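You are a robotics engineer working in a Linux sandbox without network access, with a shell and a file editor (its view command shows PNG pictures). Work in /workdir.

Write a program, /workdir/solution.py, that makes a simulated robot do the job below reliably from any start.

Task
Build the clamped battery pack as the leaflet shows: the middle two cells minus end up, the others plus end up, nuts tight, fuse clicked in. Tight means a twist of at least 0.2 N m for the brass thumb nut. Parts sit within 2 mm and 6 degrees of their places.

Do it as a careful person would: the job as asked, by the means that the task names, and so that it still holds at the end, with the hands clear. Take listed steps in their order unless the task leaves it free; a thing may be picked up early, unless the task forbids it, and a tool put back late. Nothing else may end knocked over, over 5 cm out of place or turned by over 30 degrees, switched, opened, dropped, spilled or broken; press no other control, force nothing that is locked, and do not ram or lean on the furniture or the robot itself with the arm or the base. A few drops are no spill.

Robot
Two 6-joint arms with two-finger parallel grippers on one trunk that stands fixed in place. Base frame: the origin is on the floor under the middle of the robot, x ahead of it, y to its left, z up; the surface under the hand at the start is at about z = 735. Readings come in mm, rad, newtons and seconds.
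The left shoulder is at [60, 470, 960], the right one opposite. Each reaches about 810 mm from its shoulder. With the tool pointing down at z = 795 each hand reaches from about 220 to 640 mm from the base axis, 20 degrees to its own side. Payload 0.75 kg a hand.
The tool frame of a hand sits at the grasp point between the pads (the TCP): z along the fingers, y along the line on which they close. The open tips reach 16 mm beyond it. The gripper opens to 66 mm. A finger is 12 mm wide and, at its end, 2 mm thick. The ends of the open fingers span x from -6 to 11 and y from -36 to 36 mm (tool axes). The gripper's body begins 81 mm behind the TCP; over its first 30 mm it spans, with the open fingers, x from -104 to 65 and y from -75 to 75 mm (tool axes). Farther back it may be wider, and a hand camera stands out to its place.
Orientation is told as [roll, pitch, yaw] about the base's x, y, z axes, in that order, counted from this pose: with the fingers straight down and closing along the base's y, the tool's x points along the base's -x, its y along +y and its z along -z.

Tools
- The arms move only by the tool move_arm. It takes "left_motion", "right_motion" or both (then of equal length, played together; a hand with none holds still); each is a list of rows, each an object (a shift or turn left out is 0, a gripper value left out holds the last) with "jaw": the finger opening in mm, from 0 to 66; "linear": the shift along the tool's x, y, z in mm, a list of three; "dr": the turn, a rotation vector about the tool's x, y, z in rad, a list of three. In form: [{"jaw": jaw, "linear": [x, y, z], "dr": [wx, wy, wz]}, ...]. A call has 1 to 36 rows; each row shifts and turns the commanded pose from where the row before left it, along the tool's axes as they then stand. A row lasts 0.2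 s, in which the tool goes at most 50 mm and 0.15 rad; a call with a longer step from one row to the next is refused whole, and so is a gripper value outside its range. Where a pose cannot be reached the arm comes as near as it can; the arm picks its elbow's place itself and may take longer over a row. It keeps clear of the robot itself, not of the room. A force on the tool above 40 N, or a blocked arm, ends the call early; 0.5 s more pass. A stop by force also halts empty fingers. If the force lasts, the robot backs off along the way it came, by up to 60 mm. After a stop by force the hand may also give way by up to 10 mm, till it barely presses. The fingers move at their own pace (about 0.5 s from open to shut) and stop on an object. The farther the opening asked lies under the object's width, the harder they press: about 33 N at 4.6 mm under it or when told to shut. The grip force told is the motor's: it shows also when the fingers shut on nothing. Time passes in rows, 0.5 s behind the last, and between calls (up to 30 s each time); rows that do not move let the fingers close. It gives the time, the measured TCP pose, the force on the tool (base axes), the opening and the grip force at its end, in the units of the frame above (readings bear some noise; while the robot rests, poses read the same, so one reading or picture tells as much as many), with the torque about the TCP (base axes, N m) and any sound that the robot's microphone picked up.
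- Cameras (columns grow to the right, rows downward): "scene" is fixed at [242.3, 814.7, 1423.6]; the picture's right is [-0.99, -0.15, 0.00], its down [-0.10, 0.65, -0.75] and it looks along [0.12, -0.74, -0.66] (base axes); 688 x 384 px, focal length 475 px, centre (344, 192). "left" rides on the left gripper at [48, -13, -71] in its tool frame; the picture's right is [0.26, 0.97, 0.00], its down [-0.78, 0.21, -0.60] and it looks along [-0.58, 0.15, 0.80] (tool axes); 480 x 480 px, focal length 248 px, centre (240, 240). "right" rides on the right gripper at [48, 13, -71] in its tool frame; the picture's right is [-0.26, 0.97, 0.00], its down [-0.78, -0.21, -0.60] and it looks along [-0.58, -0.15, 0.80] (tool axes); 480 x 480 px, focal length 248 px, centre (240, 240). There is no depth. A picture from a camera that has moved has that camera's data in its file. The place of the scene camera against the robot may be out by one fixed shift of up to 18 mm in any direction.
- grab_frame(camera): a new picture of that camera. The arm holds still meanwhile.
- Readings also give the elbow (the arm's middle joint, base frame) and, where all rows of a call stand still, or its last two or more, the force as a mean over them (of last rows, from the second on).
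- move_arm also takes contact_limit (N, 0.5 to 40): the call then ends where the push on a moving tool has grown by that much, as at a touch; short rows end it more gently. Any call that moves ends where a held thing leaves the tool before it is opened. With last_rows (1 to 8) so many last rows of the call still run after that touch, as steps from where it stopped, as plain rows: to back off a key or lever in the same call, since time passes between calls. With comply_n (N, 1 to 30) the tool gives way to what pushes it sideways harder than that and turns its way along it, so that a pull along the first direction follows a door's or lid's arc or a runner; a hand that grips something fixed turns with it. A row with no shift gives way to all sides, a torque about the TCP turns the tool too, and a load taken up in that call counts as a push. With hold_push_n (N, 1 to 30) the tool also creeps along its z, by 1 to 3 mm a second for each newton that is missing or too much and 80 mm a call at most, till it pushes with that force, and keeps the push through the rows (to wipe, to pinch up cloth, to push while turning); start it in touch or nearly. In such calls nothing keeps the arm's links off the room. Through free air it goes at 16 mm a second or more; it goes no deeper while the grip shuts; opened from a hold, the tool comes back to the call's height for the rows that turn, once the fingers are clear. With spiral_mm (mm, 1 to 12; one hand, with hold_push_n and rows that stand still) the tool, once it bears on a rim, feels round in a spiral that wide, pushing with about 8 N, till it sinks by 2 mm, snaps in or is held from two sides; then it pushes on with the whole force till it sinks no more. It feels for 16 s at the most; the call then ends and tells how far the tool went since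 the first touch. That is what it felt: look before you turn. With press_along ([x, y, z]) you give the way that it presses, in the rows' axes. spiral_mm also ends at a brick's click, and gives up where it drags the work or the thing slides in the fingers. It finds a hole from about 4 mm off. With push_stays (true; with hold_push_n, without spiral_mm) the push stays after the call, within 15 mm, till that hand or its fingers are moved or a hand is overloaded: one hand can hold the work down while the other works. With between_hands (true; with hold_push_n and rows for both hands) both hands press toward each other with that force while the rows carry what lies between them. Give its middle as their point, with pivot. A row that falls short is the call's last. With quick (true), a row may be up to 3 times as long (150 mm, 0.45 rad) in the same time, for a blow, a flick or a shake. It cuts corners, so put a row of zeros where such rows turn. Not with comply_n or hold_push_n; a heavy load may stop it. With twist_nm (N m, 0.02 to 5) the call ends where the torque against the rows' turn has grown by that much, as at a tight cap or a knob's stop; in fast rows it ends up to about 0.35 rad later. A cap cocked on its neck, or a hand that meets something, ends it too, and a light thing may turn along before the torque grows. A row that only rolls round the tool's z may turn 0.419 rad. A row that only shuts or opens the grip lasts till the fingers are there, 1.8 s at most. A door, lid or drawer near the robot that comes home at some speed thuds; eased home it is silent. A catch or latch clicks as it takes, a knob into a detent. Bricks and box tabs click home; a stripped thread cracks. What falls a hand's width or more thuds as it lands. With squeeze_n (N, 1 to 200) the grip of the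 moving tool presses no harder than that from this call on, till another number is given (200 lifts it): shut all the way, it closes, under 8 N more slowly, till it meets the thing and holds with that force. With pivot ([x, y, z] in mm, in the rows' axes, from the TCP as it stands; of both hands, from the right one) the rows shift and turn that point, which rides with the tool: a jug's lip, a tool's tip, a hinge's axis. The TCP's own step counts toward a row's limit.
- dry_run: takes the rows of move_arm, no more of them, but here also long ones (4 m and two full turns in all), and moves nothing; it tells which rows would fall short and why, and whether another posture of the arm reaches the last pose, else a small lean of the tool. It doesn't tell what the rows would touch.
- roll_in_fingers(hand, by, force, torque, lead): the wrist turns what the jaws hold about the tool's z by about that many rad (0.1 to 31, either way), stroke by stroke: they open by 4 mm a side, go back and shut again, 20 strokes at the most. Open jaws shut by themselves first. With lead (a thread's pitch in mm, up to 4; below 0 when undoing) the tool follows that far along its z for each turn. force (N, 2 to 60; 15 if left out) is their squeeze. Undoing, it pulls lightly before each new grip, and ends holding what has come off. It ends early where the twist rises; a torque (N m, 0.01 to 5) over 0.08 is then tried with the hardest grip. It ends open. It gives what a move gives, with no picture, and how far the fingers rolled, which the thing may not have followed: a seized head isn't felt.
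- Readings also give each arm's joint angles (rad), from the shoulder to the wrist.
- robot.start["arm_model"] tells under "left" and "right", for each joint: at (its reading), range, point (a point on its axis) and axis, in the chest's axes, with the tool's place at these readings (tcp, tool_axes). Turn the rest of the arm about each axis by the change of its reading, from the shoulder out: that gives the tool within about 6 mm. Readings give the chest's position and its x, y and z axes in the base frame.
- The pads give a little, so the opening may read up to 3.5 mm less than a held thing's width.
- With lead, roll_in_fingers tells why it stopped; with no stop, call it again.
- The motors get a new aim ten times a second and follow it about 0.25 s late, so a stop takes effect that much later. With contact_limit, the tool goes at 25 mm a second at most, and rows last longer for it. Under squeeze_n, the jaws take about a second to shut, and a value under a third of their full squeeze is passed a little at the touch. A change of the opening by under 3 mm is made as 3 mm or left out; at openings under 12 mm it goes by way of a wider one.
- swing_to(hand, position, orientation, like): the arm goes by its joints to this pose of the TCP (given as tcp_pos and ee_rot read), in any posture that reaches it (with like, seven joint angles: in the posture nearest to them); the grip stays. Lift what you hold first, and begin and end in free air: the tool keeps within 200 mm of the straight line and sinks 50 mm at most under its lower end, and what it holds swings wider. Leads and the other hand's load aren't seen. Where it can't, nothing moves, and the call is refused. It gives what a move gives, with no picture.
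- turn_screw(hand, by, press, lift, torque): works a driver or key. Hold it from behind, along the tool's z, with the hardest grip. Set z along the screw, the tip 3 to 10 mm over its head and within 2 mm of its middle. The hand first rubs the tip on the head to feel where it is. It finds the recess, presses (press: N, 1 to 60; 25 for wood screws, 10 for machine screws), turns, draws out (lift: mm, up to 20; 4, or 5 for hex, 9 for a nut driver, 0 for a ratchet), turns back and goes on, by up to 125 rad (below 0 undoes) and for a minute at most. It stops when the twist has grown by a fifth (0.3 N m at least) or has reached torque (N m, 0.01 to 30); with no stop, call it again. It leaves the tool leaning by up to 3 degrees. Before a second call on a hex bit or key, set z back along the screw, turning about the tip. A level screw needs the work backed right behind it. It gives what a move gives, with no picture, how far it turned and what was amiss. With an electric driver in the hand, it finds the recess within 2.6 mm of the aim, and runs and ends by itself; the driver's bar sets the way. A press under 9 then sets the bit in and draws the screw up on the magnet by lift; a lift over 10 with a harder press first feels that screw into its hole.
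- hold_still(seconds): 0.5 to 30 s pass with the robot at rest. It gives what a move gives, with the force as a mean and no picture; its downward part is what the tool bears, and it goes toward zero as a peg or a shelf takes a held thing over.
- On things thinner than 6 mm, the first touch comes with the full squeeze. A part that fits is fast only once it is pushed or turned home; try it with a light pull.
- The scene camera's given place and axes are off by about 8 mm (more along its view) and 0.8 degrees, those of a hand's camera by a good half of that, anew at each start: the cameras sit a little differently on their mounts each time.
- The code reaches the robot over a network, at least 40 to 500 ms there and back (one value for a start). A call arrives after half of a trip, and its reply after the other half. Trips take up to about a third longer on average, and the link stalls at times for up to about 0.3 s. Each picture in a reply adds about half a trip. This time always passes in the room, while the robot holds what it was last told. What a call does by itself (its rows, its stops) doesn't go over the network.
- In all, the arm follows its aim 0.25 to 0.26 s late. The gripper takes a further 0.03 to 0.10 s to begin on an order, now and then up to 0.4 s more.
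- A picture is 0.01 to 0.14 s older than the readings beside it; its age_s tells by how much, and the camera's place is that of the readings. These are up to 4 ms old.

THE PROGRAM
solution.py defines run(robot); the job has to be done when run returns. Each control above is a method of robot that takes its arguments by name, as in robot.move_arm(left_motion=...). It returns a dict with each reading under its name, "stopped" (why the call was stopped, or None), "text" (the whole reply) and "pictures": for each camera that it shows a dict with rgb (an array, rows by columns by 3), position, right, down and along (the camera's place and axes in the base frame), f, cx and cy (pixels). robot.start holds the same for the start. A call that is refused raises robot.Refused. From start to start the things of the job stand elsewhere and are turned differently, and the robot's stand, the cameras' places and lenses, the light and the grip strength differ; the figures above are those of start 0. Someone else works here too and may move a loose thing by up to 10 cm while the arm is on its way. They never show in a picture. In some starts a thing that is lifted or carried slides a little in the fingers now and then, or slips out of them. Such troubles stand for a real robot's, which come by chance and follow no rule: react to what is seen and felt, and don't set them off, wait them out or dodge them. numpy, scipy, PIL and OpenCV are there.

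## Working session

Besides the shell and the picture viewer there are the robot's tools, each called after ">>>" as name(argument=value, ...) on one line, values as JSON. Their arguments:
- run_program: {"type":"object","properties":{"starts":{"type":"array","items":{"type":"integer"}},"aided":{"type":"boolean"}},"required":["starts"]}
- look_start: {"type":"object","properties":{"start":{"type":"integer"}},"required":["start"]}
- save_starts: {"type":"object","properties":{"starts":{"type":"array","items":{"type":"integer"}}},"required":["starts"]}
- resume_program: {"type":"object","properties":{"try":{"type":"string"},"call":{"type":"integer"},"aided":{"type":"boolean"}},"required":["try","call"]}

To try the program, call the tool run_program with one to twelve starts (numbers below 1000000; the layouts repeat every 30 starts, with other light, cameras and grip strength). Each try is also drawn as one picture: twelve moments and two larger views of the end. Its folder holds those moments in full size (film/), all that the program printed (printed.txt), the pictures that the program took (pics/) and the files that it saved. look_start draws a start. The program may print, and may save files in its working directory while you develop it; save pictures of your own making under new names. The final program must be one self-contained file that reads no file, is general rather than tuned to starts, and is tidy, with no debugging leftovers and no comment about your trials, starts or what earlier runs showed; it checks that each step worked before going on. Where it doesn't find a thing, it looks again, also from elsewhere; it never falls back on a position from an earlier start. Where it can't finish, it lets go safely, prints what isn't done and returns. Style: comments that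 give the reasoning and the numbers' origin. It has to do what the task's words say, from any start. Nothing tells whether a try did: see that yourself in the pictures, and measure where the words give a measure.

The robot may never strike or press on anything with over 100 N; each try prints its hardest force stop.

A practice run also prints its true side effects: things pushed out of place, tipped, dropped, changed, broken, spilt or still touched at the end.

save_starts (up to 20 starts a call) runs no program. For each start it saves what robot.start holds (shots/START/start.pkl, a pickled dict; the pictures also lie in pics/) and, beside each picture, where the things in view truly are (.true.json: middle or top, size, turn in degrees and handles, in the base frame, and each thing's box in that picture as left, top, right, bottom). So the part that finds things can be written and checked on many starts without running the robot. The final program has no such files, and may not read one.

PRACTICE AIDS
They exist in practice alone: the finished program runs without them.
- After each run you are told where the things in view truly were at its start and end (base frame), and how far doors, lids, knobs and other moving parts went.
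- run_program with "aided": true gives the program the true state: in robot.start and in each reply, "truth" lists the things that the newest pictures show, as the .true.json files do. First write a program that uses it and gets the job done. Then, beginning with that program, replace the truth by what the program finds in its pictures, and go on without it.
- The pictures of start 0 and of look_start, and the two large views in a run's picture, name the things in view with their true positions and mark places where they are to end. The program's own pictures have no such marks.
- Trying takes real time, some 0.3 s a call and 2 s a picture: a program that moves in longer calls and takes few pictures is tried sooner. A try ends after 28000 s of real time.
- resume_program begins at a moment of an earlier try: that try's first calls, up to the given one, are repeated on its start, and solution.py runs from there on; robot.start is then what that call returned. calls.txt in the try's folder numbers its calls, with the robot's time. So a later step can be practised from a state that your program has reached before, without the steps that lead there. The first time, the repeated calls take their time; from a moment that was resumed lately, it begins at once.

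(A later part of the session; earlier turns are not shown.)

```bash
cd /workdir; cat src/g_steps.py | head -330
```

```text
# ---------------------------------------------------------------------------
# The job.
# ---------------------------------------------------------------------------
class Task:
    """One part to build in: its seat in the pack, and the height of the rim or the rods' tips that it has to pass."""

    def __init__(self, words, shape, seat, rim):
        self.words, self.shape, self.seat = words, shape, seat
        self.drop = {NARROW: 7, WIDE: 7, CELL: 6}.get(shape, 0)     # the fingers have no room to take it any lower
        self.on_rods = shape in (*SLABS, SLEEVE, NUT)
        bottom = carry(seat, shape.skin)[:, 2].min()
        self.gate = rim - bottom                                    # so high over its seat it must be lined up
        self.rise = max(self.gate + 32, ROD_TOP + 22 - bottom)      # from here up it is clear of the pack

    def takes(self, thing):
        """Whether this loose thing will do.  A cell is not turned over: two of the six stand minus end up."""
        return thing.shape is self.shape and thing.seat is None and thing.pose[2, 2] * self.seat[2, 2] > -0.5


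CLAMPED = 91.0     # the top of the terminal plate, which the nuts bear on
THREAD = 6.0       # a nut slips onto its rod till it is so far over that
LEAD = 1.0         # and then goes down by this much a turn
TWIST = 0.33       # N m: the 0.2 that the task asks, and room for the error of the reading
STROKE = 4.4       # the roll of the wrist in one stroke, well within its range
# The leaflet's steps.  Each seat's height is the sum of the parts under it.
TASKS = [
    Task('narrow plate into the base', NARROW, flat(-24, 0, 10), 12),
    Task('wide plate into the base', WIDE, flat(12, 0, 10), 12),
    Task('lower frame', LOWER, flat(0, 0, 14), ROD_TOP),
    *(Task('cell, minus end up', CELL, flat(x, y, 14) @ END_OVER_END, 26) for x, y in SLOTS if x == 0),
    *(Task('cell, plus end up', CELL, flat(x, y, 14), 26) for x, y in SLOTS if x != 0),
    *(Task('sleeve', SLEEVE, flat(x, 0, 26), ROD_TOP) for x in (-ROD_X, ROD_X)),
    Task('upper frame', UPPER, flat(0, 0, 72), ROD_TOP),
    Task('wide plate into the upper frame', WIDE, flat(-12, 0, 79), 81),
    Task('narrow plate into the upper frame', NARROW, flat(24, 0, 79), 81),
    Task('terminal plate', TERMINAL, flat(0, 0, 83), ROD_TOP),
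    *(Task('nut', NUT, flat(x, 0, CLAMPED + THREAD), ROD_TOP) for x in (-ROD_X, ROD_X)),
    Task('fuse', FUSE, flat(0, 0, 92), 102),
]
# How far a thing may sit from where it is believed to in the fingers: along x, along z, and turned about y.
AS_TAKEN = (1.7, 0.7, 0.015)       # it still stands at its known height
UNMOVED = (0.3, 0.5, 0.01)
AS_CARRIED = (0.3, 3.3, 0.09)      # it can have slid down or tipped
AFTER_A_SLIP = (2.5, 4.1, 0.15)
# Where a part that does not go in is tried next: again at the middle, then on two rings round it.
SEARCH = [(0, 0), (0, 0), *circle(0.9)[::3], *circle(1.7)[1::2]]


def looking(x, y, z, yaw, lean):
    """Hand pose whose camera looks toward `yaw`, with the fingers leaning that way; angles in degrees."""
    return pose((x, y, z), rot(Z * yaw * DEG) @ rot(-Y * lean * DEG) @ POINT_DOWN)


PARKED = {'left': looking(310, 470, 980, 0, -10), 'right': looking(310, -470, 980, 0, -10)}
# These cover the bench from two sides at least, and vary every joint for the sake of the calibration.
SURVEY = {'left': [(300, 400, 950, 0, -10), (470, 380, 940, -10, -10), (440, 150, 940, -25, -8), (290, 130, 950, -20, -10),
                   (380, 90, 930, 50, -5), (400, 250, 930, -110, 0), (520, 120, 930, -50, 12)],
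          'right': [(300, -260, 950, 0, -10), (420, -100, 940, 20, 0), (290, -40, 950, 15, -8), (340, -40, 930, 95, 0),
                    (370, 40, 920, 60, 18), (480, -30, 920, 45, 18), (400, -100, 920, -45, 0)]}


class Job:
    def __init__(self, robot):
        self.robot = robot
        self.arms = [Arm(robot, 'left'), Arm(robot, 'right')]
        self.world = World(self.arms)
        self.built = []          # the things in the pack, from the base up
        self.pack = None         # the pack's pose
        self.done = {}           # for each task that is done, its thing
        self.tight = False       # whether both nuts are

    # ----- moving and looking -----

    def look(self, arm):
        if arm.held:
            arm.held.pose = arm.hand @ arm.held.grip
        return View(self.robot.grab_frame(camera=arm.side)['pictures'][arm.side], arm)

    def travel(self, arm, hand, jaw=None):
        """Go to a pose by a clear way, with the other arm parked."""
        for other in self.arms:
            if other is not arm and norm((other.hand - PARKED[other.side])[:3, 3]) > 40:
                other.follow(route(self.world, other, PARKED[other.side]))
        if jaw is not None and abs(jaw - arm.jaw) < 1:
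            jaw = None
        arm.command = None       # over thousands of rows the summed command drifts, so it is set anew
        if not arm.follow(route(self.world, arm, hand), jaw=jaw):
            raise Trouble(f'the {arm.side} arm was stopped on its way')

    def survey(self):
        """Learn where the cameras and the hands truly are, and find all the parts."""
        world, views = self.world, []
        for arm in self.arms:
            arm.jump(arm.joints_for(PARKED[arm.side]))
        for arm in self.arms:
            self.travel(arm, looking(*SURVEY[arm.side][0]))
            fingers = []
            for jaw in (20, 35, 50):
                arm.grip(jaw)
                fingers.append(self.look(arm))
            arm.mount = find_mount(fingers, arm.sign)
            own = []
            for place in SURVEY[arm.side]:
                self.travel(arm, looking(*place), WIDEST)
                own.append(self.look(arm))
            arm.wood = find_wood(own)
            views += own
        world.find_bearings(views)
        for shape in COUNTS:
            world.discover(shape, views)
            if shape in (TERMINAL, CELL, FUSE):
                world.calibrate()
        world.chart(views)
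        for shape in COUNTS:
            if shape in world.missing():
                self.search(shape)

    def views_of(self, point, count=2, before=None):
        """Pictures of a point from 170 mm off, from sides as different as can be had, also from a camera's `before`."""
        hands = np.array([looking(*point, *angles) @ pose((20, 0, -170)) for angles in grid(range(0, 360, 30), [0, 15, 30])])
        arm = min((arm for arm in self.arms if not arm.held), key=lambda arm: np.sort(strain(arm, hands))[4])
        costs, points = strain(arm, hands), np.vstack([self.world.solids(None), self.world.relief])
        costs += [(30 - room(arm, hand, WIDEST, points)) / 3 for hand in hands]
        sides, views = unit((hands @ arm.mount)[:, :2, 3] - point[:2]), []
        while len(views) < count and costs.min() < np.inf:
            if before is not None:
                costs += 3 * (1 + sides @ unit(before[:2, 3] - point[:2])) ** 2
            self.travel(arm, hands[costs.argmin()], WIDEST)
            views.append(self.look(arm))
            before = views[-1].camera
        return views

    def searching(self, likely):
        """Pictures from round a likely point, then from all over the bench."""
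        points = sorted(grid([340, 520], [-220, -40, 140, 320]), key=lambda point: norm(point - likely[:2]))
        return (self.views_of(np.append(point[:2], TABLE)) for point in [likely] + points)

    def search(self, shape):
        """Look until all things of a shape are known again."""
        for views in self.searching(self.world.last_seen.get(shape, (420, 100))):
            self.world.review(views)
            if shape not in self.world.missing():
                return
        raise Trouble(f'a {shape.name} is nowhere to be seen')

    def find_pack(self):
        """Measure the pack's pose anew.  Someone may have shifted it, but is taken not to have turned it round."""
        deck, height = self.deck, self.deck.seat[2, 3]
        usual = next(stance for stance in STANCES if stance.shape is deck.shape)
        raised = Stance(deck.shape, usual.rests, [(name, z + height, *rest) for name, z, *rest in usual.pattern])
        loose = [thing for thing in self.world.things if thing.seat is None]
        for views in self.searching(self.pack[:3, 3]):
            fits = []
            for view in views:
                for pack in [self.pack] + view.candidates(raised, loose)[:4]:
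                    pack = pack @ EITHER_WAY[int(pack[:3, 0] @ self.pack[:3, 0] < 0)]
                    others = [(thing.shape, pack @ thing.seat) for thing in self.built if thing is not deck]
                    fits.append(view.sight(deck.shape, pack @ deck.seat, 10, 1.5, blockers=others))
            fit = best_of(fit for fit in fits if good(fit, 0.7, 0.25))
            if fit:
                return self.move_pack(fit.pose @ inv(deck.seat))
        raise Trouble('the pack is nowhere to be seen')

    # ----- taking and setting down -----

    def pick(self, thing, move):
        """Take a thing as planned.  Tells whether it did; if not, what is known of the thing has changed."""
        arm, world, planned = move.arm, self.world, thing.pose
        skew, plate = inv(planned) @ move.start, thing.shape in PLATES
        jaw = opening(move.width + 20 * norm(rotvec(skew)), 7 if plate else PICK_PLAY)
        self.travel(arm, move.start @ move.grip @ pose(-Z * HOVER), jaw)
        view = self.look(arm)
        fit = world.sight(view, thing, 8, sink=1.5)
        if not good(fit, 0.7, 0.25) or abs(fit.pose[2, 3] - planned[2, 3]) > 4:
            world.forget(thing)
            world.review([view])
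            return False
        thing.pose = levelled(fit.pose, planned)
        if world.orient(thing, [view]):
            return False
        if thing in world.stays and norm((thing.pose - planned)[:3, 3]) < 4:
            thing.fits.append(fit)
            world.calibrate()
        world.touch(thing)
        thing.pose = pose(fit.pose[:3, 3], levelled(fit.pose, planned)[:3, :3])
        hand = thing.pose @ skew @ move.grip
        arm.land(hand, 1.5, 0.7 if 0 < move.grip[2, 3] < 1.5 else 1.2, -hand[:3, 2] * 10)       # finer just over the bench
        arm.grip(0)
        if not -4.5 < arm.jaw - move.width < 2:       # the pads give by up to 3.5 mm
            arm.grip(jaw)
            arm.line(hand @ pose(-Z * HOVER))
            return False
        # Closing has centred the thing between the fingers and squared it to them.
        off = unstep(inv(hand) @ arm.hand) * (1, 0, 1, 0, 1, 0)
        arm.held, arm.clasp, thing.grip, thing.handled = thing, arm.jaw, inv(move.grip @ step(off)), True
        self.check_held(self.look(arm), (AS_TAKEN, AFTER_A_SLIP))
        arm.line(drawn_in(arm, pose(Z * 30) @ arm.hand))
        return True

    def check_held(self, view, doubts=(UNMOVED, AS_CARRIED, AFTER_A_SLIP)):
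        """Measure anew how the thing sits in the fingers.  Tells whether the picture showed that."""
        arm, thing, best = view.arm, view.arm.held, None
        blockers = self.world.blockers(thing, thing.pose)
        for doubt in doubts:       # a farther move is believed only if it explains the picture clearly better
            fit = view.sight_held(thing.shape, thing.grip, doubt, blockers)
            if good(fit, best.share + 0.06 if best else 0.6, 0.1):
                best = fit
            if good(best, 0.88, 0.1):
                break
        if best:
            thing.pose, thing.grip = best.pose, inv(arm.hand) @ best.pose
        return best is not None

    def let_go(self, arm):
        """Open the fingers as far as the neighbours allow."""
        thing, hand = arm.held, arm.hand
        points = self.world.solids(thing)
        points = points[points[:, 2] > hand[2, 3] + 1.5]
        jaws = [opening(arm.jaw + 1.5, play) for play in (20, 14, 9, PLACE_PLAY)]
        thing.pose, thing.grip, arm.held = hand @ thing.grip, None, None
        arm.grip(next((jaw for jaw in jaws if room(arm, hand, jaw, points) > 3), jaws[-1]))

    def set_down(self, thing, move):
        """Stand the held thing on the bench, and see that it stands there."""
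        arm = move.arm
        self.travel(arm, drawn_in(arm, pose(Z * 35) @ move.end @ inv(thing.grip)))
        self.check_held(self.look(arm))
        hand = move.end @ inv(thing.grip)
        arm.line(pose(Z * 8) @ hand)
        arm.line(pose(-Z * 2) @ hand, 3)
        self.let_go(arm)
        thing.pose = levelled(thing.pose, move.end)
        arm.line(hand @ pose(-Z * HOVER))
        fit = self.world.sight(self.look(arm), thing, 6)
        if good(fit, 0.7, 0.25):
            thing.pose, thing.fits = levelled(fit.pose, move.end), [fit]
            self.world.stays.append(thing)
        else:
            self.world.forget(thing)

    def put_down(self, arm):
        """Stand the held thing on the nearest free spot that suits the way it is held."""
        thing, world = arm.held, self.world
        spots = np.vstack([world.spots(thing, rest, 16) for rest in rests_on_bench(thing.shape)])
        if thing.shape.ends == 0:
            spots = (spots[:, None] @ GRIPS[thing.shape].turns).reshape(-1, 4, 4)
        hands, points = spots @ inv(thing.grip), np.vstack([world.solids(thing), world.relief])
        costs = strain(arm, hands) + norm(hands[:, :2, 3] - arm.hand[:2, 3], axis=1) / 200
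        best = min(np.argsort(costs)[:300:3],
                   key=lambda k: costs[k] + 8 * math.exp(-room(arm, hands[k], opening(arm.jaw), points) / 8))
        self.set_down(thing, Move(0, arm, end=spots[best]))

    # ----- the pack -----

    def move_pack(self, pack):
        self.pack = pack
        for thing in self.built:
            thing.pose = pack @ thing.seat

    @property
    def deck(self):
        """The uppermost big part in the pack, which is what shows best of it."""
        return [thing for thing in self.built if thing.shape in SLABS][-1]

    def sight_pack(self, view, on_rods, span=None):
        """Measure the pack's pose: afresh within `span` mm, or else as a small correction."""
        world, deck = self.world, self.deck
        blockers = world.blockers(deck, deck.pose)
        fit = None if span else view.refine(deck.shape, deck.pose, spread(0.7, (0.003, 0.003, 0.006)), blockers)
        if not good(fit, 0.75, 0.15):
            fit = best_of([fit, world.sight(view, deck, span or 4, sink=1.5)])
        if not good(fit, 0.65, 0.15):
            return False
        self.move_pack(fit.pose @ inv(deck.seat))
        if on_rods and deck.shape is not BASE:      # the frames have 0.6 mm of play on the rods
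            blockers = [(thing.shape, thing.pose) for thing in self.built[1:] + [view.arm.held] if thing]
            fit = view.refine(RODS, self.pack, spread((0.5, 0.5, 0.2), (0.001, 0.001, 0.008)), blockers)
            if good(fit, 0.5, 0.02):
                self.move_pack(fit.pose)
        return True

    def vantage(self, view, hand):
        """A pose near this one from which the pack shows well past the fingers and what they hold."""
        arm, deck = view.arm, self.deck
        mount = inv(arm.hand) @ view.camera

        def worth(at):
            camera = inv(at @ mount)
            others = [(thing.shape, camera @ thing.pose) for thing in self.built if thing is not deck]
            others.append((arm.held.shape, inv(mount) @ arm.held.grip))
            weights = view.outline(deck.shape, camera @ deck.pose, others)[3]
            return 15 * min(weights.sum(), 220) ** 0.5 - 0.5 * norm((at - hand)[:3, 3]) if arm.reaches(at, 0.02) else -np.inf

        across = range(-120, 121, 30)
        return max(pose(grid(across, across, [0])) @ hand, key=worth)

    def aim(self, arm, task, span=None):
        """See in one picture how the thing is held and where the pack stands.  Tells which of the two it showed."""
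        view = self.look(arm)
        return self.check_held(view), self.sight_pack(view, task.on_rods, span)

    def miss(self, thing, at=None):
        """How far a thing's middle is from its seat, in the pack's axes."""
        return carry(inv(self.pack) @ (thing.pose if at is None else at), thing.shape.middle) - carry(thing.seat, thing.shape.middle)

    def build_in(self, task, thing, move):
        """Bring the held thing to its seat and let go of it there."""
        arm = move.arm
        thing.seat = pose(-Z * task.drop) @ inv(self.pack) @ move.end

        def over(height, aside=(0, 0)):
            """The hand's pose that holds the thing so high over its seat.  A plate levels itself as it drops."""
            grip = pose(thing.grip[:3, 3], inv(move.grip)[:3, :3]) if task.shape in PLATES else thing.grip
            return self.pack @ pose((*aside, height)) @ thing.seat @ inv(grip)

        view = self.look(arm)
        seen = self.check_held(view)
        for last in (False, True):
            self.travel(arm, self.vantage(view, drawn_in(arm, over(task.rise))))
            seen_again, pack_seen = self.aim(arm, task, 8)
            if pack_seen:
                break
            if last:
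                raise Trouble('the pack does not show past the hand')
            self.find_pack()
        if not (seen or seen_again) or not arm.reaches(np.array([over(0), over(task.gate + 8)]), -0.01).all():
            raise Trouble(f'the {task.shape.name} sits askew in the fingers')
        arm.line(drawn_in(arm, over(task.rise)), 15)
```

```bash
cd /workdir; cat src/g_steps.py | tail -n +331; cat v/o1.txt; ps aux | grep -v grep | grep m42
```

```text
        arm.line(over(task.gate + 30))
        self.aim(arm, task)
        if task.shape in PLATES:       # touching the ridge with a plate would drag the light base along
            tips = carry(inv(thing.grip), [4.9 * X, -4.9 * X])[:, 2].min()
            self.line_up(arm, task, over, max(4.2, 3.8 - tips))
        else:
            (self.plug if task.shape is FUSE else self.insert)(arm, task, over)
        self.let_go(arm)
        arm.line(pose(Z * 45) @ arm.hand, 6)
        views = [self.look(arm)]
        self.raise_hands()
        if task.shape in PLATES:       # only pictures from several sides tell the 2 mm between pocket and ridge
            views += self.views_of(self.pack[:3, 3] + Z * task.seat[2, 3], 2, views[0].camera)
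            for other, plate in list(self.done.items()):
                if other.shape in PLATES and other.seat[2, 3] == task.seat[2, 3]:       # the fingers may have jolted its neighbour
                    self.inspect(views, other, plate)
        self.inspect(views, task, thing)

    def raise_hands(self):
        """Raise a hand that is at the pack till it and its load are clear of the rods and the fuse."""
        for arm in self.arms:
            lowest = carry(arm.hand @ arm.held.grip, arm.held.shape.skin)[:, 2].min() if arm.held else arm.hand[2, 3]
            if self.built and lowest < TABLE + ROD_TOP + 25 and norm((arm.hand - self.pack)[:2, 3]) < 110:
                arm.line(drawn_in(arm, pose(Z * (TABLE + ROD_TOP + 30 - lowest)) @ arm.hand), 6)

    def offset(self, views, task, thing, span):
        """A thing's pose against its seat, from all the pictures that show it within `span` mm of that.  Else None."""
        sightings = []
        for view in views:
            self.sight_pack(view, task.on_rods, 4)
            seat = self.pack @ thing.seat
            sink, lean = (1.0, 0.02) if task.shape in PLATES else (2.5, 0.03)
            fit = view.sight(thing.shape, seat, span, sink, lean, self.world.blockers(thing, seat))
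            if good(fit, 0.6, 0.2):
                sightings.append((fit, inv(view.camera) @ seat))
        if not sightings:
            return None
        misfit = lambda six: np.concatenate([six / (span, span, 2.5, 0.03, 0.03, 0.1)]
                                            + [fit.misfit(seat @ step(six)) for fit, seat in sightings])
        off, slope = jacobian(misfit, np.zeros(6))
        return step(-np.linalg.lstsq(slope, off, rcond=None)[0])

    def inspect(self, views, task, thing, span=3):
        """See whether a thing is in its seat.  If so, its task is done and it is part of the pack from now on."""
        off = self.offset(views, task, thing, span)
        self.built = [other for other in self.built if other is not thing]
        self.done.pop(task, None)
        seat = self.pack @ thing.seat
        if off is None:
            seated = False
        elif task.shape in PLATES:       # a pocket has 1 mm of play; a plate beyond that has an edge up on the ridge
            moves = carry(off, thing.shape.hulls[0]) - thing.shape.hulls[0]
            seated = np.abs(moves[:, :2]).max() < (1.0 if moves[:, 2].max() > 1.3 else 1.8)
        else:                 # one picture tells the height to a few mm; a part that is hung up stands at its gate
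            seated = norm(self.miss(thing, seat @ off) / (3, 3, np.clip(task.gate / 2, 4, 6))) < 1
        if seated:
            self.done[task] = thing
            self.built.append(thing)
            self.move_pack(self.pack)
        elif off is not None and task.shape in PLATES:
            thing.pose, thing.seat = levelled(seat @ off, pose(Z * 2) @ seat), None
        else:
            thing.pose = seat
            self.world.forget(thing)

    def line_up(self, arm, task, over, height, aside=(0, 0)):
        """Hold the thing so high over its seat, and land anew till a picture shows it there to half a mm or so."""
        for allowed in np.linspace(0.45, 0.85, 12):
            arm.land(over(height, aside), allowed, 1.3, tries=6)
            arm.settle()
            seen = all(self.aim(arm, task)) or allowed > 0.55
            if seen and np.abs(self.miss(arm.held)[:2] - aside).max() < allowed:
                return
        raise Trouble(f'the {task.shape.name} cannot be held still over its seat')

    def insert(self, arm, task, over):
        """Lower the held thing into its hole or over the rods.  Where it is stopped, lift it and try beside."""
        for aside in SEARCH:
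            arm.land(over(task.gate + 3, aside), 0.7, 2)
            if self.sink(arm, task, lambda height: over(height, aside)):
                return
            arm.line(over(task.gate + 8), 6)
            self.aim(arm, task)
        raise Trouble(f'the {task.shape.name} does not go in')

    def plug(self, arm, task, over):
        """Set the fuse's blades into the slot and push, harder each time, till its latch is heard."""
        height = lambda: (arm.hand - over(0))[2, 3]
        for aside in SEARCH:
            self.line_up(arm, task, over, task.gate + 3, aside)
            arm.heard = ''
            arm.line(over(4, aside), 3)
            arm.push(arm.joints, -Z * 5)
            if height() < 8.3:       # in the slot the blades meet their clips 6.5 mm over the seat; its rim is at 10
                home = arm.joints_for(pose(-Z * height()) @ arm.hand)
                for force in (3, 10, 17, 24):       # push fits take 24 N at most
                    arm.push(home, -Z * force)
                    if 'snap' in arm.heard or 'click' in arm.heard:
                        break
            arm.settle()
            if 'snap' in arm.heard or 'click' in arm.heard:
                return
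            self.aim(arm, task)
            if self.miss(arm.held)[2] < 2:       # home unheard: lifting it would lift the pack
                return
            arm.line(over(task.gate + 8), 6)
            self.aim(arm, task)
        raise Trouble('the fuse does not click in')

    def sink(self, arm, task, over):
        """Go down to the seat in stages, so that a jam builds up no more than about 15 N.  Tells whether it got there."""
        levels = np.linspace(max(task.gate - 4.5, 0), task.drop - 1, int((task.gate - task.drop) / 9) + 2)
        for level in levels:
            arm.line(over(level), 3.5)
            short = (arm.hand - over(max(level, 0)))[2, 3]
            # The arm bends under a load, so its readings show only part of the way that it falls short.
            if short + max(arm.force[2] - 4, 0) / 3 * (level > 2) > (3 if level in levels[[0, -1]] else 4.5):
                return False
            if level == levels[0] and task.shape in SLABS:       # stopped on one rod only, it tips in the fingers
                self.check_held(self.look(arm))
                if angle_between(arm.held.pose[:3, 2], self.pack[:3, 2]) > 3 * DEG:
                    return False
        return True

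    def free_hands(self):
        """After any trouble: get the hands clear and empty, and learn where the pack now is."""
        for arm in self.arms:
            if arm.held and not arm.holds():
                arm.held.pose = arm.hand @ arm.held.grip
                self.world.forget(arm.held)
                arm.held = None
        self.raise_hands()
        for arm in self.arms:
            if arm.held:
                arm.held.seat = None
                self.put_down(arm)
        if self.built:
            self.find_pack()

    def recover(self, trouble):
        for _ in range(4):
            print(f'Trouble: {trouble}.')
            try:
                return self.free_hands()
            except Trouble as further:
                trouble = further
        raise trouble

    def attempt(self, thing, move, task=None):
        """Take a thing, and either build it in for a task or set it down elsewhere."""
        try:
            if self.pick(thing, move):
                self.build_in(task, thing, move) if task else self.set_down(thing, move)
        except Trouble as trouble:
            if not move.arm.held and thing not in self.built:
                self.world.forget(thing)
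            self.recover(trouble)

    def advance(self, task):
        """Make one try at a task, or look for its part."""
        if task.shape not in self.world.missing():
            thing, move, final = plan_task(self.world, self.pack, task)
            if not thing:
                raise Trouble(f'no hand can take the {task.shape.name}')
            return self.attempt(thing, move, task if final else None)
        if norm((self.world.last_seen.get(task.shape, Z) - self.pack[:3, 3])[:2]) < 90:
            thing = Thing(task.shape, self.pack @ task.seat)       # it may be in its seat after all
            thing.seat = task.seat.copy()
            views = self.views_of(self.pack[:3, 3] + Z * task.seat[2, 3], 3)
            self.world.things.append(thing)
            self.inspect(views, task, thing, 10 if task.shape in PLATES else 3)
        if task.shape in self.world.missing():
            self.search(task.shape)

    def do(self, tasks):
        """Work till these tasks are done, always at the first that is not."""
        tries = dict.fromkeys(tasks, 0)
        while task := next((task for task in tasks if task not in self.done), None):
            tries[task] += 1
            if tries[task] > 12:
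                raise Trouble(f'the {task.shape.name} could not be built in')
            self.advance(task)

    def place_base(self):
        """Bring the base to where both hands can work on it."""
        world, move = self.world, None
        for _ in range(5):
            if BASE in world.missing():
                self.search(BASE)
            base = world.all(BASE)[0]
            arrived = move and norm((base.pose - move.end)[:2, [0, 3]] * (60, 1)) < 8
            move = None if arrived else plan_site(world, base, TASKS)
            if not move:
                world.touch(base)
                base.seat, self.built, self.pack = pose(), [base], base.pose
                return
            self.attempt(base, move)
        raise Trouble('the base could not be moved within reach')

    # ----- the nuts -----

    def turn(self, nut, angle, push, piece, limit):
        """Turn a nut by one stroke of the wrist, as Arm.twist does.  Gives the angle and the twist as they ended."""
        arm = min(self.arms, key=lambda arm: norm(nut.middle - shoulder(arm.sign)))

        def wound_up(height):
            """The hand round the nut, so much above its usual grip, with the wrist rolled back."""
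            at, grip = pose(Z * height) @ nut.pose, GRIPS[NUT].hands[0, 0]
            return at @ flat(0, 0, 0, STROKE / 2 - arm.sign * arm.joints_for(at @ grip)[5]) @ grip

        try:
            if norm((arm.hand - wound_up(0))[:3, 3]) < 25:       # it is there from the last stroke
                arm.follow(sweep([arm.joints, arm.joints_for(wound_up(15))]))
            else:
                self.raise_hands()
                self.travel(arm, wound_up(HOVER), opening(NUT_WIDTH))
            if not self.sight_pack(self.look(arm), False, 6):
                raise Trouble('the pack is not where it was')
            arm.land(wound_up(4.5), 0.7, 1.2)       # high on the rim, as the pads slide down it a little
            arm.grip(0)
            if abs(arm.jaw - NUT_WIDTH + 1) > 3:
                raise Trouble('the fingers have missed the nut')
            turned, felt = arm.twist(min(angle, STROKE), push, piece, limit)
            arm.grip(opening(NUT_WIDTH))
            arm.line(pose(Z * 10) @ arm.hand, 5)
        except Trouble as trouble:
            print(f'Trouble: {trouble}.')
            arm.grip(opening(NUT_WIDTH))
            self.raise_hands()
            self.find_pack()
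            return 0, 0
        nut.seat[2, 3] = max(nut.seat[2, 3] - LEAD * turned / (2 * math.pi), CLAMPED)
        self.move_pack(self.pack)
        return turned, felt

    def tighten(self):
        """Run both nuts down, then tighten them by turns: one alone would tip the terminal plate.

        Only its friction on the bench keeps the pack from turning along, so the hand presses it down.
        """
        nuts = [thing for thing in self.built if thing.shape is NUT]
        for nut in nuts:
            for _ in range(16):
                angle = (nut.seat[2, 3] - CLAMPED) / LEAD * 2 * math.pi
                if angle > 0.5:
                    self.turn(nut, angle, 10, 0.7, 0.22)
        # Once a nut bears, its twist grows by 0.1 N m in 0.2 rad.  It is tight if a fresh grip hardly turns it.
        tight = 0
        for stroke, limit in enumerate([TWIST] * 14 + [TWIST - 0.06] * 8):       # weak fingers slip before the first
            turned, felt = self.turn(nuts[stroke % 2], 2, 24, 0.2, limit)
            tight = tight + 1 if felt > limit and turned < 0.7 else 0
            if tight == 2:
                break
        self.raise_hands()
        return tight == 2

    # ----- the whole job -----

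    def work(self):
        self.survey()
        self.place_base()
        self.do(TASKS[:-1])
        self.tight = self.tighten()
        self.do(TASKS)

    def withdraw(self):
        """Leave nothing in the fingers, and take the hands away."""
        try:
            if any(arm.held for arm in self.arms):
                self.free_hands()
        finally:
            self.raise_hands()
            for arm in self.arms:
                if arm.mount is not None:
                    self.travel(arm, PARKED[arm.side])


def run(robot):
    job = Job(robot)
    for part in (job.work, job.withdraw):
        try:
            part()
        except Exception as trouble:       # whatever it was, the hands must still be cleared
            print(f'Stopped: {trouble}.')
    left = [task.words for task in TASKS if task not in job.done] + ['tightening the nuts'] * (not job.tight)
    print('Not done: ' + '; '.join(left) if left else 'The pack is built, its nuts are tight and the fuse is in.')
agent     8249  0.0  0.0   7696  3192 ?        S    15:45   0:00 timeout 500 python3 m42.py 19
```

```bash
cd /workdir; cat src/a_geom.py src/b_arm.py src/e_world.py
```

```text
import copy
import functools
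import math

import cv2
import numpy as np
from scipy.spatial import ConvexHull
from scipy.spatial.transform import Rotation

# ---------------------------------------------------------------------------
# Geometry.  Lengths are in mm, angles in rad, poses are 4 x 4 matrices.
# ---------------------------------------------------------------------------
DEG = math.pi / 180
X, Y, Z = np.eye(3)
TABLE = 735.0                              # height of the bench, from the task
BENCH = (200, 760), (-440, 640)            # the stretch of it, in x and y, that is searched
POINT_DOWN = np.diag([-1.0, 1.0, -1.0])    # the tool's axes at roll = pitch = yaw = 0
norm, inv = np.linalg.norm, np.linalg.inv


def rot(vector):
    return cv2.Rodrigues(np.asarray(vector, float))[0]


def rotvec(matrix):
    return Rotation.from_matrix(matrix[..., :3, :3]).as_rotvec()


def pose(place=(0, 0, 0), axes=np.eye(3)):
    """A pose, or an array of them where place or axes have leading axes."""
    out = np.zeros(np.broadcast_shapes(np.shape(place)[:-1], axes.shape[:-2]) + (4, 4))
    out[..., :3, :3], out[..., :3, 3], out[..., 3, 3] = axes, place, 1
    return out


def flat(x, y, z=0.0, yaw=0.0):
    """Pose of a thing that stands level."""
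    return pose((x, y, z), rot(Z * yaw))


def carry(frame, points):
    return np.asarray(points, float) @ frame[:3, :3].T + frame[:3, 3]


def step(six):
    """Pose of a shift (first three numbers) and a turn (last three)."""
    return pose(six[:3], rot(six[3:]))


def unstep(frame):
    return np.concatenate([frame[..., :3, 3], rotvec(frame)], -1)


def yaw_of(frame):
    return math.atan2(frame[1, 0], frame[0, 0])


def wrap(angle):
    return (angle + math.pi) % (2 * math.pi) - math.pi


def unit(vector):
    return vector / np.maximum(norm(vector, axis=-1, keepdims=True), 1e-9)


def grid(*axes):
    """All combinations of the values, one to a row."""
    return np.stack(np.meshgrid(*axes, indexing='ij'), -1).reshape(-1, len(axes)).astype(float)


def angle_between(a, b):
    return math.acos(np.clip(unit(a) @ unit(b), -1, 1))


def between(a, b, share):
    """The pose that lies this share of the way from a to b."""
    return a @ step(unstep(inv(a) @ b) * share)


def spread(shift, turn):
    """Information matrix of a pose known to these standard deviations (one or three each)."""
    return np.diag(1 / np.r_[np.broadcast_to(shift, 3), np.broadcast_to(turn, 3)] ** 2)


# ---------------------------------------------------------------------------
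# Arms.  Link lengths and joint ranges are those of robot.start["arm_model"].
# The "hand" frame has the tool's axes, with its origin midway between the
# very ends of the fingertips, because those are what has to be placed.
# ---------------------------------------------------------------------------
UPPER_ARM, ELBOW_OFFSET, FOREARM, WRIST_TO_TCP = 300.0, 60.0, 300.0, 199.8
LINK_TO_TOOL = np.array([[0, 0, 1], [0, 1, 0], [-1, 0, 0.0]])
JOINT_LOW = np.array([-3.0, -1.75, 0.36, -1.6, 0.25, -2.85])   # elbow bent, wrist not straight
JOINT_HIGH = np.array([3.0, 1.205, 3.0, 1.6, 2.1, 2.85])
STIFFNESS = np.array([150, 265, 400, 63, 100, 10.4])         # N m for each rad that a joint trails its command
TCP_TO_HAND = pose((3.3, 0, 15.7))
WIDEST = 66.0
# What the readings leave out, and about how large it is: six joint offsets, the shoulder's
# shift, the roll axis' shift, and the camera's turn about the fingertips.
ERROR_SPREAD = np.array([0.01, 0.02, 0.02, 0.04, 0.04, 0.04, 3, 3, 3, 0.5, 0.5, 0.004, 0.004, 0.004])


def about(axis, angle):
    """Rotations about one coordinate axis, for an array of angles."""
    out = np.zeros(np.shape(angle) + (3, 3))
    i, j = (axis + 1) % 3, (axis + 2) % 3
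    out[..., axis, axis] = 1
    out[..., i, i] = out[..., j, j] = np.cos(angle)
    out[..., j, i] = np.sin(angle)
    out[..., i, j] = -np.sin(angle)
    return out


def shoulder(sign):
    return np.array([60.0, 470.0 * sign, 960.0])


def tcp_pose(place, angles):
    return pose(place, Rotation.from_euler('xyz', angles).as_matrix() @ POINT_DOWN)


def forward(joints, sign):
    """TCP poses and elbow places for joint angles (any leading axes)."""
    q = np.moveaxis(joints, -1, 0)
    axes = about(2, -sign * q[0]) @ about(1, q[1])
    elbow = shoulder(sign) + axes @ [ELBOW_OFFSET, 0, UPPER_ARM]
    axes = axes @ about(1, q[2] - math.pi / 2)
    wrist = elbow + axes[..., 0] * FOREARM
    axes = axes @ about(0, -sign * q[3]) @ about(1, q[4]) @ about(0, -sign * q[5])
    return pose(wrist + axes[..., 0] * WRIST_TO_TCP, axes @ LINK_TO_TOOL), elbow


def inverse(tcp, sign):
    """Elbow-up joint angles for TCP poses.  Out of reach, the elbow comes out straight."""
    wrist = tcp[..., :3, 3] - WRIST_TO_TCP * tcp[..., :3, 2] - shoulder(sign)
    bearing = np.arctan2(wrist[..., 1], wrist[..., 0])
    span, upper = norm(wrist, axis=-1), math.hypot(UPPER_ARM, ELBOW_OFFSET)
    kink = math.atan2(ELBOW_OFFSET, UPPER_ARM)
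    rise = np.arccos(np.clip((upper ** 2 + span ** 2 - FOREARM ** 2) / (2 * upper * span), -1, 1))
    bend = np.arccos(np.clip((span ** 2 - upper ** 2 - FOREARM ** 2) / (2 * upper * FOREARM), -1, 1))
    lift, fold = np.arccos(wrist[..., 2] / span) - rise - kink, bend + kink
    forearm = about(2, bearing) @ about(1, lift + fold - math.pi / 2)
    rest = np.swapaxes(forearm, -1, -2) @ tcp[..., :3, :3] @ LINK_TO_TOOL.T
    return np.stack([-sign * bearing, lift, fold,
                     -sign * np.arctan2(rest[..., 1, 0], -rest[..., 2, 0]),
                     np.arccos(np.clip(rest[..., 0, 0], -1, 1)),
                     -sign * np.arctan2(rest[..., 0, 1], rest[..., 0, 2])], -1)


def jacobian(function, values, nudge=1e-6):
    middle = function(values)
    return middle, np.array([function(values + e) - middle for e in np.eye(len(values)) * nudge]).T / nudge


class Trouble(Exception):
    """A step did not go as planned."""


class Arm:
    """One arm: where its hand truly is, and moves that allow for the joints' friction."""

    def __init__(self, robot, side):
        self.robot, self.side, self.sign = robot, side, 1 if side == 'left' else -1
        self.errors = np.zeros(len(ERROR_SPREAD))
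        self.mount = None            # the camera's pose in the hand frame
        self.wood = np.zeros(3)      # the bench's colour in that camera
        self.held = None             # the thing in the fingers
        self.clasp = 0.0             # their opening when they took it
        self.command = None          # the TCP pose last commanded, None where that is not known
        self.heard = ''              # the sounds since this was last cleared
        self.read(robot.start)

    def read(self, reply):
        """Take in a reply.  The rounded joint angles are refined with the TCP and elbow readings."""
        get = lambda name: np.array(reply[f'{self.side}_{name}'], float)
        told = get('joint angles')[[0, 1, 3, 4, 5, 6]]
        tcp = tcp_pose(get('tcp_pos'), get('ee_rot'))

        def misfit(joints):
            at, elbow = forward(joints, self.sign)
            off = unstep(inv(tcp) @ at)
            return np.r_[off[:3] / 0.1, (elbow - get('elbow')) / 0.1, off[3:] / 7e-4, (joints - told) / 7e-4]

        off, slope = jacobian(misfit, told)
        self.joints = told - np.linalg.lstsq(slope, off, rcond=None)[0]
        self.jaw, self.force, self.torque = float(get('gripper_width')), get('ft_force'), get('wrist_torque')
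        self.text, self.heard = reply['text'], self.heard + str(reply.get('heard') or '')

    def hand_at(self, joints, errors=None):
        errors = self.errors if errors is None else errors
        tcp = forward(joints + errors[:6], self.sign)[0]
        return pose(errors[6:9]) @ tcp @ pose((*errors[9:11], 0)) @ TCP_TO_HAND

    def camera_at(self, joints, errors):
        return self.hand_at(joints, errors) @ pose(axes=rot(errors[11:])) @ self.mount

    def joints_for(self, hands):
        tcp = pose(-self.errors[6:9]) @ hands @ inv(pose((*self.errors[9:11], 0)) @ TCP_TO_HAND)
        return inverse(tcp, self.sign) - self.errors[:6]

    def reaches(self, hands, margin=0.0):
        joints = self.joints_for(hands)
        return ((joints > JOINT_LOW + margin) & (joints < JOINT_HIGH - margin)).all(-1)

    @property
    def hand(self):
        return self.hand_at(self.joints)

    def lag(self, joints, way):
        """How far each joint rests from its command after moving the given way (-1 to 1).

        Measured in free air: a sag under gravity, and a friction band that at
        the shoulder grows with the wrist's distance from it.
        """
        tcp = forward(joints, self.sign)[0]
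        out = norm((tcp[:3, 3] - WRIST_TO_TCP * tcp[:3, 2] - shoulder(self.sign))[:2])
        sag = np.array([0, 0.054 * out - 0.5, 8.5, 0, -0.8, 0])
        band = np.array([2.4, 0.026 * out + 9.5, 9.0, 2.2, 4.5, 3.0])
        return (sag - band * way) / 1000

    def jump(self, joints):
        """Swing to these joint angles, which also makes the commanded pose known."""
        tcp = forward(joints, self.sign)[0]
        place, turn = tcp[:3, 3].round(1), Rotation.from_matrix(tcp[:3, :3] @ POINT_DOWN).as_euler('xyz').round(3)
        try:
            self.read(self.robot.swing_to(hand=self.side, position=place.tolist(), orientation=turn.tolist(),
                                          like=np.insert(joints, 2, 0).tolist()))
            self.command = tcp_pose(place, turn)
        except self.robot.Refused:       # the reading is then the best guess at it
            self.command = forward(self.joints, self.sign)[0]

    def play(self, commands, jaw=None, **options):
        """Command these joint angles row by row.  Tells whether all rows ran."""
        if self.command is None:
            self.jump(self.joints - self.lag(self.joints, 0))      # this leaves the arm where it is
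        rows = []
        for tcp in forward(np.array(commands), self.sign)[0]:
            move = unstep(inv(self.command) @ tcp)
            for left in range(int(max(norm(move[:3]) / 48, norm(move[3:]) / 0.145)) + 1, 0, -1):   # a row's limits
                # The robot takes rows to 0.1 mm and 0.1 mrad; summing just those keeps the command exact.
                move = unstep(inv(self.command) @ tcp) / left
                move = np.r_[move[:3].round(1), move[3:].round(4)]
                self.command = self.command @ step(move)
                rows.append({'linear': move[:3].tolist(), 'dr': move[3:].tolist()})
        if jaw is not None:
            rows[0]['jaw'] = float(jaw)
        for first in range(0, len(rows), 36):
            reply = self.robot.move_arm(**{f'{self.side}_motion': rows[first:first + 36]}, **options)
            self.read(reply)
            if reply['stopped']:
                self.command = None
                raise Trouble(f'the {self.side} arm {reply["stopped"]}')
            if self.held and not self.holds():
                raise Trouble(f'the {self.held.shape.name} has slipped out of the fingers')
            if 'out of reach' in self.text or 'would meet' in self.text:
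                self.command = None
                return False
        return True

    def holds(self):
        """Whether the fingers, which are told to shut, still stand as far apart as when they took their load."""
        return self.held is not None and self.jaw > self.clasp - 3

    def follow(self, path, **options):
        """Go through these joint angles, each commanded with the lag that its way there brings."""
        path = np.vstack([self.joints, path])
        # Under a milliradian or so a joint does better to stay where it is stuck.
        ways = np.tanh(np.diff(path, axis=0) * min(len(path) - 1, 6) / 1e-3)
        commands = [q - self.lag(q, way) for q, way in zip(path[1:], ways)]
        # A first row takes up most of the friction, or the lighter joints would set off before the shoulder.
        return self.play([path[0] - self.lag(path[0], 0.7 * ways[0])] + commands, **options)

    def straight(self, start, end, pace):
        """Joint angles along a straight move of the hand, by `pace` mm a row."""
        move = unstep(inv(start) @ end)
        count = int(max(norm(move[:3]) / pace, norm(move[3:]) / 0.1)) + 1
        return self.joints_for(np.array([between(start, end, (i + 1) / count) for i in range(count)]))

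    def line(self, hand, pace=10.0, **options):
        return self.follow(self.straight(self.hand, hand, pace), **options)

    def land(self, hand, aside, tall, back=Z * 7, tries=4):
        """Come to rest within `aside` mm of a pose sideways and `tall` mm in height.

        The joints stick about a millimetre off, anew each time, so a poor landing is simply done again.
        """
        aim = hand
        for attempt in range(tries):
            above = pose(back) @ aim
            self.follow(np.vstack([self.straight(self.hand, above, 10), self.straight(above, aim, 4)]))
            off = self.hand[:3, 3] - hand[:3, 3]
            if norm(off[:2]) < aside * (1 + attempt / 8) and abs(off[2]) < tall * (1 + attempt / 8):
                return True
            aim = pose(-np.clip(off, -3, 3) / (attempt + 2)) @ aim       # allow for the mean miss so far
        return False

    def push(self, rest, force, rows=6):
        """Change over to pushing with a force (base axes), where the hand is held up at the joint angles `rest`.

        A command straight ahead would bend the soft arm and drag the work sideways, so each joint is given its own torque.
        """
        give = force @ jacobian(lambda joints: self.hand_at(joints)[:3, 3], rest)[1] / 1000 / STIFFNESS
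        command = rest + give - self.lag(rest, np.tanh(give / 0.005))
        self.play(np.linspace(rest if self.command is None else inverse(self.command, self.sign), command, rows + 1)[1:])
        return command

    def settle(self):
        """Command every joint to the middle of its friction band, where the jitter of the motors' aim cannot move it."""
        self.push(self.joints, np.zeros(3), 2)

    def twist(self, angle, push, piece, limit):
        """Push down and roll the wrist clockwise, piece by piece, by an angle or till the twist reaches a limit.

        Gives the angle and the twist as they ended.
        """
        rest, roll = self.joints, np.eye(6)[5] * -self.sign
        command = self.push(rest, -Z * push)
        for rolls in np.array_split(np.linspace(0, angle, math.ceil(angle / piece) * 5 + 1)[1:], math.ceil(angle / piece)):
            self.play(command + np.r_[rolls, rolls[-1], rolls[-1]][:, None] * roll)      # it is read at rest
            moved = np.diff(forward(np.array([rest, self.joints]), self.sign)[0][:, :3, 3], axis=0)[0]
            # Fingers that have slid down rub on what is under them, and that is no twist of the thing's.
            felt = self.torque[2] if moved[2] > -6.5 else 0
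            if felt > limit or moved[2] < -6.5 or norm(moved[:2]) > 5:
                break
        turned = (self.joints - rest) @ roll
        self.settle()       # else the hand would drop as the fingers open
        return turned, felt

    def grip(self, jaw, **options):
        self.read(self.robot.move_arm(**{f'{self.side}_motion': [{'jaw': float(jaw)}]}, **options))


# ---------------------------------------------------------------------------
# What is on the bench.
# ---------------------------------------------------------------------------
class Thing:
    def __init__(self, shape, at):
        self.shape, self.pose = shape, at
        self.fits = []           # the sightings since it was last touched
        self.grip = None         # its pose in the hand frame, while it is held
        self.seat = None         # its pose in the pack, once it is built in
        self.handled = False     # once it has been held, there is no more doubt which way round it is

    @property
    def middle(self):
        return carry(self.pose, self.shape.middle)

    @property
    def skin(self):
        return carry(self.pose, self.shape.skin)

    @property
    def underside(self):
        """How high over the bench its lowest point is."""
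        return self.skin[:, 2].min() - TABLE

    def footprint(self):
        """The part of the MAP under it."""
        corners = (self.skin[:, 1::-1] - MAP[0, 0, ::-1]) / MAP_PITCH
        return cv2.fillConvexPoly(np.zeros(MAP.shape[:2], 'u1'), cv2.convexHull(corners.round().astype('i4')), 1) > 0


def distance_to(region):
    """For each cell of the MAP, how far off the nearest cell of a region is."""
    return cv2.distanceTransform((~region).astype('u1'), cv2.DIST_L2, 5) * MAP_PITCH


def levelled(at, like):
    """A measured pose, with the height and tilt of the pose that it is known to resemble."""
    return pose((*at[:2, 3], like[2, 3]), rot(Z * yaw_of(at @ inv(like))) @ like[:3, :3])


class World:
    """The parts that have been found, and the lie of the bench round them."""

    def __init__(self, arms):
        self.arms, self.things = arms, []
        self.stays = []                              # things, each with its sightings at one place
        self.bare = np.zeros(MAP.shape[:2], bool)    # where there is nothing but the bench and loose parts
        self.relief = np.zeros((0, 3))               # points on top of whatever else there is
        self.last_seen = {}                          # for each shape, where one of them went missing

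    def all(self, shape):
        return [thing for thing in self.things if thing.shape is shape]

    def missing(self):
        return [shape for shape, count in COUNTS.items() if len(self.all(shape)) < count]

    def touch(self, thing):
        """The thing may be moved from now on, so later sightings do not go with the earlier ones."""
        if thing in self.stays:
            stay = self.stays[self.stays.index(thing)] = Thing(thing.shape, thing.pose)
            stay.fits, thing.fits = thing.fits, []

    def calibrate(self):
        if any(stay.fits for stay in self.stays):
            calibrate(self.arms, [stay for stay in self.stays if stay.fits])

    def blockers(self, but, at):
        """What may hide a thing at this pose: the other things near it, and the block or stand that it is in."""
        near = [(thing.shape, thing.pose) for thing in self.things
                if thing is not but and norm(thing.middle[:2] - at[:2, 3]) < 150]
        if but.shape is CELL and abs(carry(at, CELL.middle)[2] - TABLE - BLOCK_FLOOR - CELL.middle[2]) < 2:
            near.append((WELL, flat(*at[:2, 3], TABLE)))
        if but.shape is FUSE and at[2, 2] > 0.9 and abs(at[2, 3] - TABLE - FUSE_STAND) < 2:
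            near.append((STAND, at))
        return near

    def sight(self, view, thing, span, sink=1.0, lean=0.005):
        return view.sight(thing.shape, thing.pose, span, sink, lean, self.blockers(thing, thing.pose))

    def find_bearings(self, views):
        """Calibrate roughly on the four big parts, which can be told even from a camera that is 6 degrees out."""
        stays = []
        for stance in STANCES[:len(SLABS)]:
            fits = {view: best_of(view.sight(stance.shape, at @ rest, 10, sink=10, lean=0.05)
                                  for at in view.candidates(stance, [])[:3] for rest in stance.rests) for view in views}
            fits = {view: fit for view, fit in fits.items() if good(fit, 0.85, 0.6)}
            if fits:
                first = best_of(fits.values()).pose
                stays.append(Thing(stance.shape, flat(*first[:2, 3], TABLE, yaw_of(first))))
                for view, fit in fits.items():
                    if stance.shape.ends == 2 and fit.pose[:3, 0] @ first[:3, 0] < 0:
                        fit = view.fit(stance.shape, fit.place @ EITHER_WAY[1], spread(5, 0.05))
                    stays[-1].fits.append(fit)
        if stays:
            calibrate(self.arms, stays)
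        return stays

    def discover(self, shape, views, usual=True):
        """Add the things of this shape that the pictures show, the most convincing first."""
        trials = []
        for stance in STANCES:
            for view in views if stance.shape is shape and stance.usual == usual else ():
                for at in view.candidates(stance, self.things):
                    if any(stance is other and norm(at[:2, 3] - spot) < 6 for _, other, spot, _ in trials):
                        continue
                    fits = {self.sight(view, Thing(shape, at @ rest), 6): rest for rest in stance.rests}
                    fit = best_of(fits)
                    if good(fit, 0.72, 0.3):
                        thing = Thing(shape, levelled(fit.pose, at @ fits[fit]))
                        at = thing.pose @ inv(fits[fit])
                        self.orient(thing, views)
                        trials.append((self.weigh(thing, stance, at, views), stance, at[:2, 3], thing))
        before = len(self.things)
        for weight, _, _, thing in sorted(trials, key=lambda trial: -trial[0]):
            if weight > 0.25 and shape in self.missing() and not self.overlaps(thing):
                self.things.append(thing)
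                self.stays.append(thing)
        if len(self.things) > before and shape in self.missing():       # the new ones explain what they hide
            self.discover(shape, views, usual)

    def review(self, views):
        """Forget the loose things that these pictures should show and do not, and add those that are missing."""
        for thing in [thing for thing in self.things if thing.seat is None and thing.grip is None]:
            fits = [self.sight(view, thing, 5) for view in views if view.faces(thing.middle)]
            fits = [fit for fit in fits if good(fit, 0, 0.6)]
            if fits and not any(good(fit, 0.6) for fit in fits):
                self.forget(thing)
        for usual in (True, False):
            for shape in self.missing():
                self.discover(shape, views, usual)
        self.chart(views)

    def forget(self, thing):
        self.touch(thing)
        self.things = [other for other in self.things if other is not thing]
        self.last_seen[thing.shape] = thing.middle

    def weigh(self, thing, stance, at, views):
        """The evidence for a thing.  A true part has its edges and colours in every picture that shows its place."""
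        total = 0
        for view in views:
            fit = self.sight(view, thing, 3) if view.faces(thing.middle) else None
            if fit and fit.shown > 0.3:
                likeness = view.likeness(stance, fit.pose @ inv(thing.pose) @ at) / fit.shown ** 0.5
                total += fit.shown * (2 * (fit.share - 0.8) + max(likeness - 0.45, -0.35))      # glare spoils colours
                if good(fit):
                    thing.fits.append(fit)
        return total

    def overlaps(self, thing):
        inner = distance_to(~thing.footprint()) > 3
        return any((inner & other.footprint()).any() for other in self.things if other.grip is None)

    def orient(self, thing, views):
        """Some parts look much the same when turned.  Tells whether the pictures speak for the turned pose, and takes it."""
        if thing.handled or thing.shape not in LOOKALIKE:
            return False
        turned, votes = thing.pose @ LOOKALIKE[thing.shape], 0
        blockers = self.blockers(thing, thing.pose)
        for view in views:
            fits = [view.sight(thing.shape, at, 3, blockers=blockers) for at in (thing.pose, turned) if view.faces(thing.middle)]
            if fits and all(good(fit, 0.5, 0.3) for fit in fits):
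                votes += (view.polarity(fits[0].pose, blockers) if thing.shape is CELL
                          else fits[0].shown * (fits[0].merit - fits[1].merit))
        if votes < 0:
            thing.pose, thing.fits = turned, []
        return votes < 0

    def chart(self, views):
        """Map the bare bench.  All else is taken to rise from its edge as steeply as the leaflet, 4 in 1."""
        self.bare |= np.any([view.bare() for view in views], 0)
        # The leaflet stands at the back, and the tallest of the other things are bottles of 88 mm.
        tallest = np.select([MAP[..., 0] < 250, MAP[..., 0] < 600], [0.0, 90.0], 300.0)
        for thing in self.things:
            near = distance_to(thing.footprint())
            if thing.underside < 2:
                self.bare |= near < 12               # its shadow, and the bench that it hides
            elif thing.seat is None and thing.grip is None:
                self.bare &= near > 8
                tallest[near < 30] = RACK / 2 if thing.shape in PLATES else BLOCK_TOP      # the rails are under the plates
        self.bare = cv2.morphologyEx(self.bare.astype('u1'), cv2.MORPH_CLOSE, np.ones((5, 5))) > 0       # specks are grain
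        self.relief = np.dstack([MAP, np.minimum(4 * distance_to(self.bare) - 16, tallest)])[::4, ::4].reshape(-1, 3)
        self.relief = self.relief[self.relief[:, 2] > 0] + Z * TABLE

    def solids(self, but):
        """Points on all things but this one."""
        return np.vstack([thing.skin for thing in self.things if thing is not but] + [np.zeros((0, 3))])

    def spots(self, thing, rest, margin):
        """Poses in which a thing could be set down, resting so, with this much bare bench round it."""
        taken = np.any([~self.bare] + [other.footprint() for other in self.things if other is not thing], 0)
        free = distance_to(taken | (MAP[..., 0] < 245))
        any_way = thing.shape.ends == 0 and abs(rest[2, 2]) > 0.5
        x, y, yaw = grid(np.arange(265, 560, 12), np.arange(-220, 400, 12), [0] if any_way else np.arange(16) * math.pi / 8).T
        spots = pose(np.c_[x, y, 0 * x + TABLE], about(2, yaw)) @ rest
        for point in thing.shape.skin[::len(thing.shape.skin) // 150 + 1]:
            cells = ((spots[:, :2, :3] @ point + spots[:, :2, 3] - MAP[0, 0]) / MAP_PITCH).round().astype(int)
            spots = spots[free[cells[:, 0], cells[:, 1]] > margin]
        return spots
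```

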